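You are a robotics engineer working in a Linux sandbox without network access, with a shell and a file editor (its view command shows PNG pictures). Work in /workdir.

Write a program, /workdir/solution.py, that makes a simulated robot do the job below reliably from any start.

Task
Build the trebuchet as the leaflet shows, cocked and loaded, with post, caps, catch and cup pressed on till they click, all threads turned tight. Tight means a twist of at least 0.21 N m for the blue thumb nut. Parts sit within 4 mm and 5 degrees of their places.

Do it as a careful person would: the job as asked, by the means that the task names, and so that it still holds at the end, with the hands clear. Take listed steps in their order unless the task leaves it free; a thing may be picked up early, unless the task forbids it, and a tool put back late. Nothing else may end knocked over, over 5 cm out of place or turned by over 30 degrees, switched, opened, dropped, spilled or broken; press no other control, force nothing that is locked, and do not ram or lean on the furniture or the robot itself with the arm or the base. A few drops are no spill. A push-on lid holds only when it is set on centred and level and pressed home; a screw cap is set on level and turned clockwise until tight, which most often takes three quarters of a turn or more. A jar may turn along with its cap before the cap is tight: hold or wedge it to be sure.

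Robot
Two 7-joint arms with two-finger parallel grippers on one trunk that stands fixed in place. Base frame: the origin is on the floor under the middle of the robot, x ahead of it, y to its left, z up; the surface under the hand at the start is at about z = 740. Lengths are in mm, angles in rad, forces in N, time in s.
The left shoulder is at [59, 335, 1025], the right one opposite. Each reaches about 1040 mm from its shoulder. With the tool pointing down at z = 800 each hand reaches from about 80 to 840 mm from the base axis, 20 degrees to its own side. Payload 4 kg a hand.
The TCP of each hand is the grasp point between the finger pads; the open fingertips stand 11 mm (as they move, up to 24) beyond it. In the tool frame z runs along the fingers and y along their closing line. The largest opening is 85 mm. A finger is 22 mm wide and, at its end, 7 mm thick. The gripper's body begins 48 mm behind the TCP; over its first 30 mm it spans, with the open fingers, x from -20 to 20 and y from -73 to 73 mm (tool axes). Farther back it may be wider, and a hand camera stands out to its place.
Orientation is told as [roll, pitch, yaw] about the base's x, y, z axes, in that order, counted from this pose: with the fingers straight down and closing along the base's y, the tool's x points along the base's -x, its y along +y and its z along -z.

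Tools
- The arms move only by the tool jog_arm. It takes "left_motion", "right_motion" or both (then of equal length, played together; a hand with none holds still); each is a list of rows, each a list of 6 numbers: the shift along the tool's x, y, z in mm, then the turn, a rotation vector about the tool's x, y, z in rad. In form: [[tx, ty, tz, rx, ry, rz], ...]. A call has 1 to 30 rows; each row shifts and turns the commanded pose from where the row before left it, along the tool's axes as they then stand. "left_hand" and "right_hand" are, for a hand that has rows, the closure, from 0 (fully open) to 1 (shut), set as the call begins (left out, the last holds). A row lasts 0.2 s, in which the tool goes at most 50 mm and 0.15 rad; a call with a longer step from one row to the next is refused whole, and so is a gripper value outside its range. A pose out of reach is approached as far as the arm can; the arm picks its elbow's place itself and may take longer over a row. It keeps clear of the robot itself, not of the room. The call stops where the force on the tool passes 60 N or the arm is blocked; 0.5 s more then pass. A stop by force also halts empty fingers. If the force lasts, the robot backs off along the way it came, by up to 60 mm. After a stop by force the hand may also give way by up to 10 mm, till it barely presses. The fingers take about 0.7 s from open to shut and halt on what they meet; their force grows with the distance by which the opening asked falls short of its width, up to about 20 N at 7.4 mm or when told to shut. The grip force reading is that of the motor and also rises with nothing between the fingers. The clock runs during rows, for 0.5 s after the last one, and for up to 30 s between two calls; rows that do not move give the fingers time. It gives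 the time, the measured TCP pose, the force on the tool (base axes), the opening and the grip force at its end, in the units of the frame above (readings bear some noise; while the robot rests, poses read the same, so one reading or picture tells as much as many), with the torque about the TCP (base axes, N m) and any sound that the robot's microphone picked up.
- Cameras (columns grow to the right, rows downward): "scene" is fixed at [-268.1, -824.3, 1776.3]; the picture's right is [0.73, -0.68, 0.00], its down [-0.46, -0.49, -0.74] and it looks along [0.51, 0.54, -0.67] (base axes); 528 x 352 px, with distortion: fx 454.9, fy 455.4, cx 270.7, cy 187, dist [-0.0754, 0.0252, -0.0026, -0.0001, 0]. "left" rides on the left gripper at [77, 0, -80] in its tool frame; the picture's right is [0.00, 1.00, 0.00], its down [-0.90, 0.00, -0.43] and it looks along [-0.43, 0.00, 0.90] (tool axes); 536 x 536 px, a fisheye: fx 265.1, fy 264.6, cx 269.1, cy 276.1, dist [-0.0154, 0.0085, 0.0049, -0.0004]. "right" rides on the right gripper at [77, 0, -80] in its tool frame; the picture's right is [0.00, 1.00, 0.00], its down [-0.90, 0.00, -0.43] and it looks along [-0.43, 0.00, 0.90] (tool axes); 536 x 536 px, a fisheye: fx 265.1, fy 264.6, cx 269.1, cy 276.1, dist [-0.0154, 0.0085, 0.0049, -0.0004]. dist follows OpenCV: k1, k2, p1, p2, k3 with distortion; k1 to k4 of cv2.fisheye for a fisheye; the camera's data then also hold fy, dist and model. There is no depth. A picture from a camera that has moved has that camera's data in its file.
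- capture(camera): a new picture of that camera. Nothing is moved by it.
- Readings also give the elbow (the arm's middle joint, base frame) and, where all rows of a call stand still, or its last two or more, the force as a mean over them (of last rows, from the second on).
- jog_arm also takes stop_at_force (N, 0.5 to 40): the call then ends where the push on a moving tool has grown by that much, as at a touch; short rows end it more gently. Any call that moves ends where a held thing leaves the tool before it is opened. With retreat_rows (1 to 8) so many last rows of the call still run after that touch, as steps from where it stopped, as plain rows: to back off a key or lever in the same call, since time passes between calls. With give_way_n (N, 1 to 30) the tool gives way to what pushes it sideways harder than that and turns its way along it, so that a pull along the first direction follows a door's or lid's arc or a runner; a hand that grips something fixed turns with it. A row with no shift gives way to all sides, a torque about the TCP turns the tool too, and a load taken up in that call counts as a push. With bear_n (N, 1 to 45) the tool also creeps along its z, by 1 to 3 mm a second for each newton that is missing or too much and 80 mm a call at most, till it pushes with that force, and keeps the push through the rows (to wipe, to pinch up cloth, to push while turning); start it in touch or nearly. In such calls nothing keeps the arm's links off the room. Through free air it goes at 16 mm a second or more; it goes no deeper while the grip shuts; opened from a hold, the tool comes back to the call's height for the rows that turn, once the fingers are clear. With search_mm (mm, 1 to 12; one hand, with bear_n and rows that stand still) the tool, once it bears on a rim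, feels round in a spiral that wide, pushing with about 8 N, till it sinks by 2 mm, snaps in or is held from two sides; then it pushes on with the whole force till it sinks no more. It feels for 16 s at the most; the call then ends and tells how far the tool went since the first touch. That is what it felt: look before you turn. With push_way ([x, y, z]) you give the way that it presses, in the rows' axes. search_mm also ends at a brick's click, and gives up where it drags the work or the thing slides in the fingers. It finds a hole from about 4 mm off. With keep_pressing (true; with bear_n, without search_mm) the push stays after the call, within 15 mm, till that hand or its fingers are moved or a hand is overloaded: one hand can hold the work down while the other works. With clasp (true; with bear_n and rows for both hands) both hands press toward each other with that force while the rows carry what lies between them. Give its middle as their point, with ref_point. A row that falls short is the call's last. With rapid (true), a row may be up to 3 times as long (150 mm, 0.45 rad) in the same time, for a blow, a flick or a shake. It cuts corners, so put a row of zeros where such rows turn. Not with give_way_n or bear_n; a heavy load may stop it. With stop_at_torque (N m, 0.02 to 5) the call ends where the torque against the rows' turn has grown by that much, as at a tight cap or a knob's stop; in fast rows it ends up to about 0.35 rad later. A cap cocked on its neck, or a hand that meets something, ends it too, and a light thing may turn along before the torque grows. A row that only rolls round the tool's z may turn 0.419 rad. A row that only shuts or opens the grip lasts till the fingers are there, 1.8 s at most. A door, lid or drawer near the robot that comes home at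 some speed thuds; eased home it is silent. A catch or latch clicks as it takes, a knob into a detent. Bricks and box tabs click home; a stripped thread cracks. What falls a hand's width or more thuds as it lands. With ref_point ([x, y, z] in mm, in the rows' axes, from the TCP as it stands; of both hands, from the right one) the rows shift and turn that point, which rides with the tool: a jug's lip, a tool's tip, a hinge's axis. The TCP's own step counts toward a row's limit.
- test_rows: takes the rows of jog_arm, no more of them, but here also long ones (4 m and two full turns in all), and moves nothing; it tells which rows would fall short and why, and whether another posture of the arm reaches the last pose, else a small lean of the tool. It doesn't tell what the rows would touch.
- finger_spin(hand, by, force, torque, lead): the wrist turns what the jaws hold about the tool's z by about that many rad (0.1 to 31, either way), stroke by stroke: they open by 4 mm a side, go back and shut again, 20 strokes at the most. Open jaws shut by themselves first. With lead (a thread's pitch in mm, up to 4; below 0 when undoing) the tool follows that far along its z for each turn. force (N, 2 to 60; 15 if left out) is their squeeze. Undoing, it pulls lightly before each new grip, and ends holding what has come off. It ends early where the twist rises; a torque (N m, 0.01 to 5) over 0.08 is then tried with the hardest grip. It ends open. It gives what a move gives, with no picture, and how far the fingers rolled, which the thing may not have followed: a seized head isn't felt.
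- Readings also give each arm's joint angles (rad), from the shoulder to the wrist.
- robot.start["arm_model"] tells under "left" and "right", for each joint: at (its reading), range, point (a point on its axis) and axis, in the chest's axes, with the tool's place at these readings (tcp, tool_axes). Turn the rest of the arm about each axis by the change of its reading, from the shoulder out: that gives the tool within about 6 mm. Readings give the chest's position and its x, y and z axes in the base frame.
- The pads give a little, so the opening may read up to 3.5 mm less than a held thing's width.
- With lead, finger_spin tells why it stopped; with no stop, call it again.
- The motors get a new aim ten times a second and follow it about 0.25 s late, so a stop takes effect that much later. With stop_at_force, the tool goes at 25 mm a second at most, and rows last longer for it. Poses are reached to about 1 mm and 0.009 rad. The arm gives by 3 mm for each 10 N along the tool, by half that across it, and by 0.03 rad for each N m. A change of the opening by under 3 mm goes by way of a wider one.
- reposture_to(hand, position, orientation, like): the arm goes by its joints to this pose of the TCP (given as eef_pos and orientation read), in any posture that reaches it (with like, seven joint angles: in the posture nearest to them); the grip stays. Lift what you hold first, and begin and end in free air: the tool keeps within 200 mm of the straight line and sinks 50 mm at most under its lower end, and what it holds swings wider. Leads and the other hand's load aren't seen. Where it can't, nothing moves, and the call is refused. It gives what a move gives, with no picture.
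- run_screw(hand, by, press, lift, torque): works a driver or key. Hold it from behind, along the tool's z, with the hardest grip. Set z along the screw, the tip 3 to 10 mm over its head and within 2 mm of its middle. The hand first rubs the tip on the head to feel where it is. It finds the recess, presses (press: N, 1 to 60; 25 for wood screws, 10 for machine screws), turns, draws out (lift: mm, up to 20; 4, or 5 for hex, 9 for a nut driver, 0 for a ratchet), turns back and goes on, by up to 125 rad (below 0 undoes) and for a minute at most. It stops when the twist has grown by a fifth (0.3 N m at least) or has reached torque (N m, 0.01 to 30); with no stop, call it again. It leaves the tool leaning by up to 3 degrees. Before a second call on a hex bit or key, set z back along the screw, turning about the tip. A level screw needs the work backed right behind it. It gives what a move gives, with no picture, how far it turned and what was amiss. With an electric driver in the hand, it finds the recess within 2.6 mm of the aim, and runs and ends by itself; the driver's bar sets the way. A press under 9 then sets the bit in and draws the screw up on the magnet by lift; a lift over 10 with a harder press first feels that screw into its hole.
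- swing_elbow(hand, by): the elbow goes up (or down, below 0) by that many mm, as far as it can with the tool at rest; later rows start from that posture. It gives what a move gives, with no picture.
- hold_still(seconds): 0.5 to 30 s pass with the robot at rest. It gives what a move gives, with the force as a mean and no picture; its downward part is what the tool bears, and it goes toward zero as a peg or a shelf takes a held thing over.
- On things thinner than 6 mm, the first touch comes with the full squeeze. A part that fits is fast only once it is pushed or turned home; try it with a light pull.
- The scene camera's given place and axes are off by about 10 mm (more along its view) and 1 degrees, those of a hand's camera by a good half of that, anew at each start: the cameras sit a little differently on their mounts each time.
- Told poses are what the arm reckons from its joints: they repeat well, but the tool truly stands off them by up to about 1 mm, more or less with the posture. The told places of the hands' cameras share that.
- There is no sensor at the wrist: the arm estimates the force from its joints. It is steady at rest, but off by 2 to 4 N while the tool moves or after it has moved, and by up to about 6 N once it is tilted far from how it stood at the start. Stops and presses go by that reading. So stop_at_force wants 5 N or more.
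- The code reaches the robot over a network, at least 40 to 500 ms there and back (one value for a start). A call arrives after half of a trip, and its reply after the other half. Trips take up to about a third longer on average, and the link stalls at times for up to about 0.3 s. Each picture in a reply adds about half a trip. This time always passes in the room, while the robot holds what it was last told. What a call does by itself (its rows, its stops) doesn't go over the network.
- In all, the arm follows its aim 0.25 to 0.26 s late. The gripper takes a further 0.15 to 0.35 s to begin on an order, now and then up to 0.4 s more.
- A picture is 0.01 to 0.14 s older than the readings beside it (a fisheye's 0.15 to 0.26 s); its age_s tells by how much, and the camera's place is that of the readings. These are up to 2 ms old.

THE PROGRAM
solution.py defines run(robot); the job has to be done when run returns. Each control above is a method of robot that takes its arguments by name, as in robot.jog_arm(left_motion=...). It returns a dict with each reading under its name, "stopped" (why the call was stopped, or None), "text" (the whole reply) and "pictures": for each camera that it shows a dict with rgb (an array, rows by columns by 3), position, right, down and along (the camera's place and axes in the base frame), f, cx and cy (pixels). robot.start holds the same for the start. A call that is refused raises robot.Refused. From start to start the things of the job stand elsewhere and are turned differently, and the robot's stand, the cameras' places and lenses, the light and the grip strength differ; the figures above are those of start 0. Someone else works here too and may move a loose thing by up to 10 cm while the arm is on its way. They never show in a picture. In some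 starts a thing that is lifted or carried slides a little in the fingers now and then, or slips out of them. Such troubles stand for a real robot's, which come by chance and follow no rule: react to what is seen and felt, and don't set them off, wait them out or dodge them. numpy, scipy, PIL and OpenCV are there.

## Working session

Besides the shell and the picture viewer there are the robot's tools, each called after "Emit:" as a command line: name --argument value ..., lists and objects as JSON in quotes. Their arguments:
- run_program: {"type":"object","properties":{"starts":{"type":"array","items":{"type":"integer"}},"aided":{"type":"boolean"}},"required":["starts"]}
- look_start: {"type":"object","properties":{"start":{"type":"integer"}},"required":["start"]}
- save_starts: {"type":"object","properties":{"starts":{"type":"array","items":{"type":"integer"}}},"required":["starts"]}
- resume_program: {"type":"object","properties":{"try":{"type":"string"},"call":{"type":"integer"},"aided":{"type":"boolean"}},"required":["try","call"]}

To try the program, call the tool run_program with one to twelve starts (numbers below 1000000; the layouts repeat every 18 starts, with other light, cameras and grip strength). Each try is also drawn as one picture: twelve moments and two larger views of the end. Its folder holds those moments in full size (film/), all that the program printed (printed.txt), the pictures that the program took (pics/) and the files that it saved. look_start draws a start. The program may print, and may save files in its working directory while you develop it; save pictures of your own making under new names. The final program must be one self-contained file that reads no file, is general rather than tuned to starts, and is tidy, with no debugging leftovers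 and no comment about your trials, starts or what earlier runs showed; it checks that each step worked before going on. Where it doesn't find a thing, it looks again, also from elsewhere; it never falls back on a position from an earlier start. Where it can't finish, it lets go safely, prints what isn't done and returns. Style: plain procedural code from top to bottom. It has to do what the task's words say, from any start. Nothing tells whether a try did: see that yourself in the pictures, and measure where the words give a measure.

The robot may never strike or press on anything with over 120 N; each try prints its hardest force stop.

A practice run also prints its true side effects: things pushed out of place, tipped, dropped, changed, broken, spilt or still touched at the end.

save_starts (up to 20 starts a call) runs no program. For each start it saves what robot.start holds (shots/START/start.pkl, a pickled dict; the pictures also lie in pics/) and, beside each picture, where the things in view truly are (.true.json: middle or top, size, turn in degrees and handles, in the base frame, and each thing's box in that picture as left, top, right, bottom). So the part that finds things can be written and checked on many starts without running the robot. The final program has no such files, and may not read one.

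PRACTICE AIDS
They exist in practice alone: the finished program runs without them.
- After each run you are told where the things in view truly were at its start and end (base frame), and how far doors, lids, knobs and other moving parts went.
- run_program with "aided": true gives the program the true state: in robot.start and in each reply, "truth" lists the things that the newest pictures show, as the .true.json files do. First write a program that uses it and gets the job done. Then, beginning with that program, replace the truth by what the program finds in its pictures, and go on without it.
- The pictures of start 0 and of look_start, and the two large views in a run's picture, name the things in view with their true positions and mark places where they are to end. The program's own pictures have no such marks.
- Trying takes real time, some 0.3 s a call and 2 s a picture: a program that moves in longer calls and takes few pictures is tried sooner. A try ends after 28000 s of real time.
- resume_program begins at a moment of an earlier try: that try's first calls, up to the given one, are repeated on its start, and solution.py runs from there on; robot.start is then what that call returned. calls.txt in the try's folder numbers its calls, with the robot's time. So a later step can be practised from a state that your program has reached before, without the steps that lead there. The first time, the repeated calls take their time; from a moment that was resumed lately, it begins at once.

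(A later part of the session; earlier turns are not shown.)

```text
truly, at the end (base frame, mm): trebuchet base middle [566.0, -72.0, 759.0], turned -93.0 degrees; ballast block middle [573.0, 74.0, 770.0], turned -93.0 degrees; ballast block middle [559.0, -219.0, 770.0], turned 87.0 degrees; tower frame middle [603.0, -24.0, 835.0], turned -93.0 degrees; tower frame middle [533.0, -21.0, 835.0], turned 87.0 degrees; cross tie middle [566.0, -74.0, 789.0], turned -3.0 degrees; cross tie middle [570.0, 28.0, 789.0], turned -2.0 degrees; throwing arm middle [565.0, -88.0, 928.0], turned -93.0 degrees; counterweight disc middle [571.0, 42.0, 917.0], turned 173.0 degrees; counterweight disc middle [570.0, 42.0, 926.0], turned 141.0 degrees; counterweight disc middle [571.0, 42.0, 935.0], turned -167.0 degrees; contest ball middle [559.0, -223.0, 954.0], turned 0.0 degrees; bearing cap middle [603.0, -24.0, 913.0], turned 87.0 degrees; bearing cap middle [533.0, -21.0, 913.0], turned -92.0 degrees; catch post middle [561.0, -167.0, 832.0], turned 87.0 degrees; arm catch middle [561.0, -167.0, 914.0], turned -92.0 degrees
76]   down free [0.1 0.4 0.4] r0.4 F [ 0.6 -0.2  2.7]
[815s c379 v77]   judge nut 1 1 q0.69 [569.4  41.5 947.2] y-123 t0.1 
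[815s c379 v77] IS_SEATED True
[826s c383 v78]   down free [ 0.4 -0.7 -0.6] r0.5 F [-0.2 -0.2  0.4]
[889s c384 v78]    > finger_spin {'hand': 'left', 'by': 20.0, 'force': 20, 'lead': 1.25, 'torque': 0.25} fingers rolled: 14.835 | strokes: 6
[950s c385 v78]    > finger_spin {'hand': 'left', 'by': 20.0, 'force': 20, 'lead': 1.25, 'torque': 0.25} fingers rolled: 12.915 | strokes: 5
[1018s c386 v78]    > finger_spin {'hand': 'left', 'by': 20.0, 'force': 20, 'lead': 1.25, 'torque': 0.25} fingers rolled: 10.105 | strokes: 6 | stopped: the twist at the wrist rose to the torque asked for
[1033s c387 v78]    > finger_spin {'hand': 'left', 'by': 3.0, 'force': 60, 'lead': 1.25, 'torque': 0.29} fingers rolled: 0.384 | strokes: 2 | stopped: the twist at the wrist rose to the torque asked for
[1038s c392 v79]   judge nut 1 1 q0.63 [569.4  41.6 939.8] y-93 t0.1 
[1038s c392 v79] IS_SEATED True
[1038s c392 v79] TIGHTEN True
[1038s c392 v79] TAKE cup right cost0.0 w48.6 tips[0. 0. 6.] [ 487.3 -488.5  767.4] y-75 t0.0 
[1056s c397 v80]   judge cup 1 1 q0.97 [ 487.2 -488.1  740. ] y105 t0.0 
[1061s c399 v80]   down free [-0.   0.1 -0.4] r0.4 F [0.7 1.  0.6]
[1068s c404 v81]   taken 47.5 [-0.2  0.   0.2]
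[1077s c407 v82]   inhand s0.86 [ 0.5 -0.1  0.7] [-0.6 -0.8  0.1] 
[1077s c407 v82]   seat [ 1.1  1.1 -0.3] base moved [ 0.6 -0.3] 
[1082s c409 v82]    > jog_arm {'stop_at_force': 6} heard: snap | stopped in row 10 (right hand): the force on the tool changed by as much as was asked; the commanded pose now lies on the row's line, as far along as the tool got
[1082s c409 v82]   down TOUCH [0.5 0.2 1. ] r0.4 F [0.1 1.7 0.8]
[1088s c414 v83]   judge cup 1 1 q0.96 [ 558.7 -223.8  909.1] y-93 t0.2 
[1088s c414 v83] IS_SEATED True
[1088s c414 v83] TAKE ball right cost0.2 w51.5 tips[ 0.  0. 15.] [ 634.1 -464.   775.7] y-90 t0.0 
[1097s c417 v84]   judge ball 1 1 q0.60 [ 633.8 -463.1  739.8] y91 t0.0 err[-0.2 -0.1 -0.2]
[1102s c419 v84]   down free [ 0.7 -0.  -0.5] r0.3 F [0.6 2.5 0.2]
[1110s c424 v85]   taken 51.5 [ 0.2  0.  -0.1]
[1119s c428 v86]   inhand s0.85 [ 0.8  0.1 -1.4] [ 0.  -0.1 -0. ] err[0.2 0.  1.3]
[1125s c430 v86]   down TOUCH [-0.2  0.8  0.4] r0.3 F [0.2 1.1 2.4]
[1130s c435 v87]   judge ball 1 1 q0.85 [ 558.6 -223.2  927.8] y-93 t0.0 err[-0.4 -0.2 -0.2]
[1130s c435 v87] IS_SEATED True
The trebuchet is built.
real 1825 cpu 83 sim 1134.4 looks 87

start 47: the program ran to its end; ended at 914 s after 412 calls; force stops 0; side effects: none; picture: runs/029_start47/film.png
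truly, at the start (base frame, mm): trebuchet base middle [507.0, 0.0, 759.0], turned -90.0 degrees; ballast block middle [437.0, -358.0, 755.0], turned 118.0 degrees; ballast block middle [346.0, -18.0, 755.0], turned 1.0 degrees; tower frame middle [553.0, 344.0, 830.0], turned -90.0 degrees; tower frame middle [623.0, 345.0, 830.0], turned -90.0 degrees; cross tie middle [407.0, 268.0, 744.0], turned 167.0 degrees; cross tie middle [440.0, 352.0, 744.0], turned 87.0 degrees; throwing arm middle [637.0, 77.0, 778.0], turned 91.0 degrees; counterweight disc middle [539.0, -413.0, 744.0], turned 105.0 degrees; counterweight disc middle [542.0, -232.0, 744.0], turned -7.0 degrees; counterweight disc middle [626.0, -158.0, 744.0], turned -123.0 degrees; contest ball middle [699.0, -265.0, 766.0], turned -156.0 degrees; bearing cap middle [392.0, 77.0, 747.0], turned 163.0 degrees; bearing cap middle [731.0, 299.0, 747.0], turned 3.0 degrees; catch post middle [362.0, 124.0, 817.0], turned -3.0 degrees; arm catch middle [366.0, 346.0, 754.0], turned -152.0 degrees
truly, at the end (base frame, mm): trebuchet base middle [494.0, 57.0, 759.0], turned -90.0 degrees; ballast block middle [508.0, -147.0, 785.0], turned -91.0 degrees; ballast block middle [506.0, -148.0, 755.0], turned -92.0 degrees; tower frame middle [553.0, 344.0, 830.0], turned -90.0 degrees; tower frame middle [623.0, 345.0, 830.0], turned -90.0 degrees; cross tie middle [407.0, 268.0, 744.0], turned 167.0 degrees; cross tie middle [440.0, 352.0, 744.0], turned 87.0 degrees; throwing arm middle [637.0, 77.0, 778.0], turned 91.0 degrees; counterweight disc middle [539.0, -413.0, 744.0], turned 105.0 degrees; counterweight disc middle [542.0, -232.0, 744.0], turned -7.0 degrees; counterweight disc middle [626.0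, -158.0, 744.0], turned -123.0 degrees; contest ball middle [699.0, -265.0, 766.0], turned -156.0 degrees; bearing cap middle [392.0, 77.0, 747.0], turned 163.0 degrees; bearing cap middle [731.0, 299.0, 747.0], turned 3.0 degrees; catch post middle [362.0, 124.0, 817.0], turned -3.0 degrees; arm catch middle [366.0, 346.0, 754.0], turned -152.0 degrees
   down free [ 0.6 -0.1 -0.5] r0.3 F [-0.9 -0.2 -0.3]
[804s c357 v75]   down free [-0.4 -0.4 -0.4] r0.3 F [-0.8 -0.3  0.5]
[810s c360 v75]   taken 50.2 [-0.3  0.   0.2]
[813s c363 v76]   inhand s0.86 [-0.8  1.3  0.8] [ 1.5 -0.3  0.6] err[ 0.3 -0.5 -0.1] tilt1
[813s c363 v76]   seat [0. 0. 0.] base moved [0. 0.] NOFIT
[818s c365 v76]   down TOUCH [ 0.4  0.3 15.1] r0.4 F [ 0.2 -1.5 -3.1]
[819s c366 v76]   press 8 {} [ 0.4  0.2 -0.3] F [-1.  -2.5  5.4]
[823s c369 v77]   inhand s0.88 [-0.8  1.2  0.9] [ 1.3 -0.2  0.5] err[ 0.4 -0.4 -0.3] tilt1
[823s c369 v77]   seat [0. 0. 0.] base moved [0. 0.] NOFIT
[827s c371 v77]   down TOUCH [ 0.4  0.1 15. ] r0.2 F [-0.3 -0.7 -1.7]
[829s c372 v77]   press 8 {} [ 0.4  0.1 -0.2] F [-1.4 -2.   3.5]
[834s c377 v78]   seat [0. 0. 0.] base moved [0. 0.] NOFIT
[834s c377 v78]   judge block 1 1 q0.38 [ 506.  -149.5  755.2] y-89 t0.0 err[-0.  -1.5 15.1]
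[840s c380 v79]   judge block 2 1 q0.30 [ 507.3 -143.9  755.2] y-89 t0.0 err[  0.3   0.1 -14.9]
[840s c380 v79]   judge block 2 5 q0.76 [ 506.2 -143.   770.2] y-90 t1.6 err[-0.5  0.7  0. ]
[840s c380 v79] IS_SEATED False
[840s c380 v79] TAKE block left cost17.3 w50 tips[ 0.  0. 15.] [ 507.  -143.7  806.1] y-90 t1.6 
[864s c384 v80]   judge block 1 1 q0.66 [ 506.9 -143.4  799.9] y-89 t1.6 err[-0.5  0.9  0. ]
[869s c386 v80]   down free [ 0.2  0.5 -0.1] r0.2 F [0.8 0.1 0.2]
[876s c391 v81]   taken 50.2 [-0.3  0.  -0.3]
[880s c394 v82]   inhand s0.89 [-0.8  0.6 -0. ] [ 0.3 -0.2 -0.4] err[-0.8  1.6 -0.7] tilt2
[880s c394 v82]   seat [0. 0. 0.] base moved [0. 0.] NOFIT
[884s c396 v82]   down TOUCH [ 0.2 -0.2 15.6] r0.2 F [ 0.6  0.6 -0.1]
[886s c397 v82]   press 8 {} [ 0.2  0.  -0.2] F [-0.6  1.7  6.7]
[889s c400 v83]   inhand s0.84 [-0.7  0.6 -0.1] [ 0.5  0.2 -0.3] err[-0.7  1.6 -0.4] tilt2
[889s c400 v83]   seat [0. 0. 0.] base moved [0. 0.] NOFIT
[894s c402 v83]   down TOUCH [ 0.5 -0.1 15.5] r0.2 F [-0.1 -0.4 -1.9]
[896s c403 v83]   press 8 {} [ 0.2 -0.1 -0.2] F [-0.9  0.7  4.4]
[902s c408 v84]   seat [0. 0. 0.] base moved [0. 0.] NOFIT
[902s c408 v84]   judge block 1 1 q0.40 [ 507.  -150.2  784.9] y-92 t0.1 err[ 1.  -2.2 15.1]
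[907s c411 v85]   judge block 2 1 q0.36 [ 507.2 -150.2  784.9] y-91 t0.1 err[ 1.2 -2.2 15.1]
[907s c411 v85]   judge block 2 5 q0.66 [ 506.4 -147.6  802.4] y-90 t3.1 err[-1.5 -1.4  2.6]
[907s c411 v85] IS_SEATED False
Not done: block, block, tower, tower, tie, tie, post, arm, catch, cap, cap, disc, disc, disc, nut, cup, ball
real 1336 cpu 243 sim 913.4 looks 85

start 48: the program ran to its end; ended at 1522 s after 586 calls; force stops 0; side effects: none; picture: runs/029_start48/film.png
truly, at the start (base frame, mm): trebuchet base middle [520.0, -41.0, 759.0], turned -91.0 degrees; ballast block middle [435.0, -426.0, 755.0], turned -84.0 degrees; ballast block middle [700.0, -390.0, 755.0], turned -150.0 degrees; tower frame middle [525.0, 323.0, 830.0], turned -91.0 degrees; tower frame middle [595.0, 322.0, 830.0], turned -91.0 degrees; cross tie middle [426.0, 293.0, 744.0], turned 38.0 degrees; cross tie middle [392.0, 205.0, 744.0], turned -136.0 degrees; throwing arm middle [656.0, -66.0, 779.0], turned -89.0 degrees; counterweight disc middle [523.0, -405.0, 744.0], turned 99.0 degrees; counterweight disc middle [587.0, -456.0, 744.0], turned 71.0 degrees; counterweight disc middle [456.0, -302.0, 744.0], turned -118.0 degrees; contest ball middle [396.0, -147.0, 766.0], turned -47.0 degrees; bearing cap middle [409.0, 125.0, 747.0], turned 119.0 degrees; bearing cap middle [732.0, 295.0, 747.0], turned 109.0 degrees; catch post middle [427.0, 356.0, 817.0], turned -118.0 degrees; arm catch middle [385.0, -26.0, 754.0], turned 148.0 degrees
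truly, at the end (base frame, mm): trebuchet base middle [505.0, -15.0, 759.0], turned -89.0 degrees; ballast block middle [437.0, -385.0, 755.0], turned -83.0 degrees; ballast block middle [702.0, -389.0, 755.0], turned -150.0 degrees; tower frame middle [525.0, 323.0, 830.0], turned -91.0 degrees; tower frame middle [595.0, 322.0, 830.0], turned -91.0 degrees; cross tie middle [392.0, 205.0, 744.0], turned -136.0 degrees; throwing arm middle [656.0, -66.0, 779.0], turned -89.0 degrees; counterweight disc middle [523.0, -405.0, 744.0], turned 99.0 degrees; counterweight disc middle [587.0, -456.0, 744.0], turned 71.0 degrees; counterweight disc middle [456.0, -302.0, 744.0], turned -118.0 degrees; contest ball middle [396.0, -147.0, 766.0], turned -47.0 degrees; bearing cap middle [409.0, 125.0, 747.0], turned 119.0 degrees; bearing cap middle [732.0, 295.0, 747.0], turned 109.0 degrees; catch post middle [427.0, 356.0, 817.0], turned -118.0 degrees; arm catch middle [385.0, -26.0, 754.0], turned 148.0 degrees; blue thumb nut middle [655.0, -280.0, 747.0], turned -172.0 degrees
2  0.1  1.3] [-0.5  0.2 -0.3] err[-0.5 -0.1  1.2] tilt1
[1396s c536 v90]   down TOUCH [ 0.2  0.2 -0.4] r0.3 F [ 1.1  3.7 -2.3]
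[1400s c539 v90] TAKE block right cost3.8 w30 tips[ 0.   5.8 13.1] [ 441.1 -384.8  779.7] y8 t28.4 
[1406s c542 v91]   judge block 1 1 q0.89 [ 436.1 -385.   772.1] y-83 t1.6 err[ 0.5 -0.1  2.2]
[1411s c544 v91]   down free [ 0.6  0.2 -0.4] r0.2 F [ 0.9  3.  -0.2]
[1417s c549 v92]   taken 30.0 [0. 0. 0.]
[1422s c552 v93]   inhand s0.88 [-0.7  0.1  1. ] [ 0.2 -0.2 -0.2] err[-0.5 -0.2  2. ] tilt2
[1422s c552 v93]   seat [0. 0. 0.] base moved [0. 0.] NOFIT
[1426s c554 v93]   down TOUCH [ 0.1  0.  11.1] r0.3 F [ 0.   2.7 -3.9]
[1427s c555 v93]   press 8 {} [0. 0. 0.] F [-1.6  2.3  4. ]
[1430s c558 v94]   inhand s0.85 [-0.7  0.1  1. ] [-0.  -0.2 -0.3] err[ 0.3 -0.2  2. ] tilt1
[1430s c558 v94]   seat [0. 0. 0.] base moved [0. 0.] NOFIT
[1433s c560 v94]   down TOUCH [-0.1 -0.1 11. ] r0.4 F [ 0.1  3.9 -3.9]
[1435s c561 v94]   press 8 {} [ 0.   0.  -0.1] F [-2.2  1.9  5.6]
[1452s c562 v94]    > jog_arm {'bear_n': 8, 'search_mm': 3} the right tool went since the first touch: [-0.1, -2.7, -0.3]
[1452s c562 v94]   press 8 {'search_mm': 3} [ 0.1 -2.5 -0.2] F [2.9 2.  2.9]
[1454s c565 v95]   inhand s0.83 [-0.9  0.1  1. ] [ 0.1  0.2 -0.1] err[-0.4 -0.6  2. ] tilt1
[1454s c565 v95]   seat [0. 0. 0.] base moved [0. 0.] NOFIT
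[1458s c567 v95]   down TOUCH [-0.3  0.2 10.8] r0.4 F [-0.6  2.1 -3.4]
[1459s c568 v95]   press 8 {} [ 0.   0.1 -0.1] F [-2.7  1.2  5.5]
[1476s c569 v95]    > jog_arm {'bear_n': 8, 'search_mm': 3} the right tool went since the first touch: [0.4, -3.3, -0.7]
[1476s c569 v95]   press 8 {'search_mm': 3} [ 0.3 -3.5 -0.6] F [3.5 3.9 5.1]
[1479s c572 v96]   inhand s0.88 [-1.4  0.2  1. ] [ 0.4  1.4 -0. ] err[-0.6  0.2  1.8]
[1479s c572 v96]   seat [0. 0. 0.] base moved [0. 0.] NOFIT
[1483s c574 v96]   down TOUCH [ 0.6  0.2 10.9] r0.3 F [ 2.3  2.2 -2.9]
[1484s c575 v96]   press 8 {} [-0.1  0.1 -0.1] F [0.4 2.1 4.4]
[1501s c576 v96]    > jog_arm {'bear_n': 8, 'search_mm': 3} the right tool went since the first touch: [2.9, 0.5, -0.4]
[1501s c576 v96]   press 8 {'search_mm': 3} [ 2.9  0.4 -0.4] F [0.5 6.6 3.3]
[1503s c577 v96] PUT False
[1508s c580 v97]   inhand s0.82 [-1.5  0.2  0.7] [-0.   1.8 -0.2] err[ 0.  -0.2  1.4] tilt3
[1511s c582 v97]   down free [ 0.5  0.1 -0.5] r0.5 F [2.  2.6 0.3]
Not done: block, block, tower, tower, tie, tie, post, arm, catch, cap, cap, disc, disc, disc, nut, cup, ball
real 2222 cpu 102 sim 1521.7 looks 97

start 49: the program ran to its end; ended at 1105 s after 444 calls; force stops 0; side effects: none; picture: runs/029_start49/film.png
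truly, at the start (base frame, mm): trebuchet base middle [566.0, 16.0, 759.0], turned -92.0 degrees; ballast block middle [390.0, -342.0, 755.0], turned -45.0 degrees; ballast block middle [455.0, 6.0, 755.0], turned 164.0 degrees; tower frame middle [605.0, 332.0, 830.0], turned -90.0 degrees; tower frame middle [675.0, 332.0, 830.0], turned -90.0 degrees; cross tie middle [478.0, 396.0, 744.0], turned 53.0 degrees; cross tie middle [433.0, 250.0, 744.0], turned -29.0 degrees; throwing arm middle [706.0, 38.0, 779.0], turned 88.0 degrees; counterweight disc middle [403.0, -203.0, 744.0], turned 154.0 degrees; counterweight disc middle [478.0, -393.0, 744.0], turned -25.0 degrees; counterweight disc middle [449.0, -74.0, 744.0], turned -15.0 degrees; contest ball middle [488.0, -231.0, 766.0], turned 92.0 degrees; bearing cap middle [795.0, 279.0, 747.0], turned -172.0 degrees; bearing cap middle [520.0, 254.0, 747.0], turned 45.0 degrees; catch post middle [755.0, 239.0, 817.0], turned 102.0 degrees; arm catch middle [397.0, 25.0, 754.0], turned -104.0 degrees
truly, at the end (base frame, mm): trebuchet base middle [566.0, 16.0, 759.0], turned -92.0 degrees; ballast block middle [572.0, 162.0, 770.0], turned -92.0 degrees; ballast block middle [561.0, -131.0, 770.0], turned -93.0 degrees; tower frame middle [533.0, 67.0, 835.0], turned 88.0 degrees; tower frame middle [603.0, 64.0, 835.0], turned 88.0 degrees; cross tie middle [566.0, 15.0, 789.0], turned -2.0 degrees; cross tie middle [570.0, 117.0, 789.0], turned -2.0 degrees; throwing arm middle [565.0, 1.0, 928.0], turned -92.0 degrees; counterweight disc middle [569.0, 131.0, 917.0], turned 32.0 degrees; counterweight disc middle [569.0, 130.0, 935.0], turned -26.0 degrees; counterweight disc middle [569.0, 131.0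, 926.0], turned -137.0 degrees; contest ball middle [560.0, -134.0, 954.0], turned -98.0 degrees; bearing cap middle [533.0, 67.0, 913.0], turned 88.0 degrees; bearing cap middle [603.0, 64.0, 913.0], turned 88.0 degrees; catch post middle [562.0, -79.0, 832.0], turned 87.0 degrees; arm catch middle [562.0, -79.0, 914.0], turned 88.0 degrees
r0.2 F [0.6 1.1 4.2]
[781s c382 v77]   judge nut 1 1 q0.88 [571.9 130.7 947.4] y-137 t0.0 
[781s c382 v77] IS_SEATED True
[797s c387 v78]   down free [-1.  -0.3 -0.5] r0.2 F [0.3 0.1 1.2]
[860s c388 v78]    > finger_spin {'hand': 'left', 'by': 20.0, 'force': 20, 'lead': 1.25, 'torque': 0.25} fingers rolled: 15.359 | strokes: 6
[920s c389 v78]    > finger_spin {'hand': 'left', 'by': 20.0, 'force': 20, 'lead': 1.25, 'torque': 0.25} fingers rolled: 12.566 | strokes: 5
[986s c390 v78]    > finger_spin {'hand': 'left', 'by': 20.0, 'force': 20, 'lead': 1.25, 'torque': 0.25} fingers rolled: 10.105 | strokes: 6 | stopped: the twist at the wrist rose to the torque asked for
[1000s c391 v78]    > finger_spin {'hand': 'left', 'by': 3.0, 'force': 60, 'lead': 1.25, 'torque': 0.29} fingers rolled: 0.035 | strokes: 2 | stopped: the twist at the wrist rose to the torque asked for
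[1006s c396 v79]   seat [ 0.1 -1.8 -0.1] base moved [ 0.4 -0.1] 
[1006s c396 v79]   judge nut 1 1 q0.66 [569.2 130.1 939.7] y-92 t0.1 
[1006s c396 v79] IS_SEATED True
[1006s c396 v79] TIGHTEN True
[1006s c396 v79] TAKE cup right cost0.0 w48.6 tips[0. 0. 6.] [ 732.3 -271.   767.4] y-90 t0.0 
[1023s c401 v80]   judge cup 1 1 q0.98 [ 731.4 -271.1  740. ] y90 t0.0 
[1028s c403 v80]   down free [ 0.2  0.2 -0.6] r0.3 F [0.5 0.1 1.1]
[1035s c408 v81]   taken 48.4 [-0.2  0.   0.1]
[1044s c412 v82]   inhand s0.85 [-0.7  0.3  0.3] [ 0.7 -0.1 -0. ] 
[1044s c412 v82]   seat [ 1.8  0.6 -0.2] base moved [-0.9 -0.1] 
[1049s c414 v82]   down TOUCH [0.2 0.9 8.1] r0.2 F [-0.8  1.9  2.6]
[1050s c415 v82]   press 8 {} [ 0.1 -0.5 -0.5] F [-1.9  1.3  7.7]
[1052s c416 v82]    > jog_arm {'bear_n': 13} heard: snap
[1052s c416 v82]   press 13 {} [-0.9  0.1 -7.1] F [-0.2  2.9  2.6]
[1058s c421 v83]   judge cup 1 1 q0.96 [ 560.5 -134.1  909.1] y-92 t0.3 
[1058s c421 v83] IS_SEATED True
[1058s c421 v83] TAKE ball right cost0.2 w51.5 tips[ 0.  0. 15.] [ 489.5 -231.5  775.7] y-83 t0.0 
[1068s c425 v84]   judge ball 1 1 q1.00 [ 488.9 -231.3  739.8] y97 t0.0 err[ 0.9 -0.3 -0.2]
[1073s c427 v84]   down free [0.3 0.4 0.2] r0.2 F [-0.3 -1.5  2. ]
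[1080s c432 v85]   taken 51.5 [-0.4  0.  -0.6]
[1090s c436 v86]   inhand s0.78 [-0.5  0.2 -0.9] [0.1 0.1 0. ] err[0.3 0.4 1.7] tilt1
[1095s c438 v86]   down free [ 0.2  0.9 -0.1] r0.6 F [ 0.2 -0.5  5.6]
[1100s c443 v87]   judge ball 1 1 q0.86 [ 560.7 -133.9  928. ] y-92 t0.4 err[0.7 0.1 0. ] tilt1
[1100s c443 v87] IS_SEATED True
The trebuchet is built.
real 1773 cpu 85 sim 1104.5 looks 87

start 50: the program ran to its end; ended at 385 s after 206 calls; force stops 0; side effects: none; picture: runs/029_start50/film.png
truly, at the start (base frame, mm): trebuchet base middle [616.0, 11.0, 759.0], turned -89.0 degrees; ballast block middle [595.0, -212.0, 755.0], turned 127.0 degrees; ballast block middle [482.0, -242.0, 755.0], turned 0.0 degrees; tower frame middle [576.0, 361.0, 830.0], turned -82.0 degrees; tower frame middle [646.0, 371.0, 830.0], turned -82.0 degrees; cross tie middle [690.0, 514.0, 744.0], turned -24.0 degrees; cross tie middle [480.0, 338.0, 744.0], turned 56.0 degrees; throwing arm middle [752.0, 47.0, 779.0], turned -90.0 degrees; counterweight disc middle [754.0, -161.0, 744.0], turned 72.0 degrees; counterweight disc middle [744.0, -350.0, 744.0], turned -134.0 degrees; counterweight disc middle [504.0, 56.0, 744.0], turned 19.0 degrees; contest ball middle [747.0, -259.0, 766.0], turned 162.0 degrees; bearing cap middle [495.0, 165.0, 747.0], turned 153.0 degrees; bearing cap middle [870.0, 412.0, 747.0], turned 159.0 degrees; catch post middle [467.0, 112.0, 817.0], turned -124.0 degrees; arm catch middle [734.0, 348.0, 754.0], turned -114.0 degrees
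truly, at the end (base frame, mm): trebuchet base middle [615.0, 11.0, 759.0], turned -90.0 degrees; ballast block middle [615.0, 159.0, 770.0], turned 90.0 degrees; ballast block middle [616.0, -135.0, 770.0], turned 90.0 degrees; tower frame middle [576.0, 361.0, 830.0], turned -82.0 degrees; tower frame middle [650.0, 62.0, 835.0], turned -90.0 degrees; cross tie middle [690.0, 514.0, 744.0], turned -24.0 degrees; cross tie middle [480.0, 338.0, 744.0], turned 56.0 degrees; throwing arm middle [752.0, 47.0, 779.0], turned -90.0 degrees; counterweight disc middle [754.0, -161.0, 744.0], turned 72.0 degrees; counterweight disc middle [744.0, -350.0, 744.0], turned -134.0 degrees; counterweight disc middle [504.0, 56.0, 744.0], turned 19.0 degrees; contest ball middle [747.0, -259.0, 766.0], turned 162.0 degrees; bearing cap middle [495.0, 165.0, 747.0], turned 153.0 degrees; bearing cap middle [870.0, 412.0, 747.0], turned 159.0 degrees; catch post middle [467.0, 112.0, 817.0], turned -124.0 degrees; arm catch middle [734.0, 348.0, 754.0], turned -114.0 degrees
t8.3 err[75.9 26.4 -0.2]
[303s c155 v37]   judge tower 1 8 q0.20 [543.8 329.4 740. ] y75 t0.0 err[-32.2 -31.6 -10. ]
[308s c157 v37]   down free [ 0.4 -0.2 -0.3] r0.2 F [2.  1.2 0.8]
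[311s c160 v38]   NOT TAKEN 19.9 
[311s c160 v38] TAKE tower left cost0.2 w8.2 tips[  0.   0. 121.] [661.3 388.1 894.6] y98 t8.3 
[314s c163 v39]   judge tower 1 1 q0.38 [639.8 386.8 750.8] y-82 t8.9 err[76.2 26.6 -0.2]
[314s c163 v39]   judge tower 1 7 q0.20 [543.4 331.4 740. ] y75 t0.0 err[-32.6 -29.6 -10. ]
[319s c165 v39]   down free [0.5 0.9 0. ] r0.3 F [2.5 0.4 3.4]
[322s c168 v40]   NOT TAKEN 19.9 
[322s c168 v40] TAKE tower left cost0.3 w8.2 tips[  0.   0. 121.] [662.3 388.2 894.5] y98 t8.9 
[326s c171 v41]   judge tower 1 1 q0.35 [640.1 386.5 750.8] y-82 t9.2 err[76.9 26.2 -0.3]
[326s c171 v41]   judge tower 1 10 q0.19 [544.2 299.9 740. ] y33 t0.0 err[-31.8 -61.1 -10. ]
[331s c173 v41]   down free [-0.3  0.5 -0.1] r0.1 F [0.9 1.9 0.9]
[334s c176 v42]   NOT TAKEN 19.9 
[334s c176 v42] TAKE tower left cost0.4 w8.2 tips[  0.   0. 121.] [663.4 387.7 894.4] y98 t9.2 
[337s c179 v43]   judge tower 1 1 q0.40 [639.6 386.4 750.9] y-82 t9.8 err[77.2 26.2 -0.3]
[337s c179 v43]   judge tower 1 10 q0.19 [541.  298.7 740. ] y35 t0.0 err[-35.  -62.3 -10. ]
[343s c181 v43]   down free [-0.6 -0.2  0.6] r0.3 F [2.1 1.4 1.4]
[352s c189 v44] BACK_OFF False
[352s c189 v44]   NOT TAKEN 19.9 
[352s c189 v44] TAKE tower left cost0.4 w8.2 tips[  0.   0. 121.] [664.4 387.8 894. ] y-82 t9.7 
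[360s c193 v45]   judge tower 1 1 q0.35 [645.1 366.7 750.6] y98 t9.4 err[80.5 12.  -0.5]
[360s c193 v45]   judge tower 1 8 q0.11 [567.  357.4 750. ] y1 t0.0 err[-9.  -3.6 -0. ]
[360s c193 v45]   NOT TAKEN 19.9 
[360s c193 v45] TAKE tower left cost0.3 w8.2 tips[  0.   0. 121.] [665.9 378.1 894.1] y-82 t9.4 
[365s c196 v46]   judge tower 1 1 q0.37 [643.6 361.3 751.2] y98 t10.6 err[81.1  6.1 -0.2]
[365s c196 v46]   judge tower 1 10 q0.20 [576.9 361.  750. ] y68 t0.0 err[ 0.9  0.  -0. ]
[365s c196 v46]   NOT TAKEN 19.9 
[365s c196 v46] TAKE tower left cost0.5 w8.2 tips[  0.   0. 121.] [668.2 371.9 894.2] y-82 t10.6 
[370s c199 v47]   judge tower 1 1 q0.41 [646.3 357.7 751.1] y98 t9.5 err[82.5  1.9  0. ]
[370s c199 v47]   judge tower 1 10 q0.25 [568.1 362.7 750. ] y91 t0.0 err[-7.9  1.7 -0. ]
[376s c201 v47]   down free [ 0.  -0.4  0.7] r0.4 F [0.7 1.9 2.4]
[379s c204 v48]   NOT TAKEN 19.9 
Not done: tower, tie, tie, post, arm, catch, cap, cap, disc, disc, disc, nut, cup, ball
real 649 cpu 73 sim 384.7 looks 48
```

```bash
cd /workdir; wc -l dev/p*.py
```

```text
   72 dev/p1_geo.py
  185 dev/p2_shapes.py
  207 dev/p3_vision.py
  237 dev/p4_find.py
  209 dev/p5_move.py
  155 dev/p6_plan.py
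  418 dev/p7_job.py
 1483 total
```

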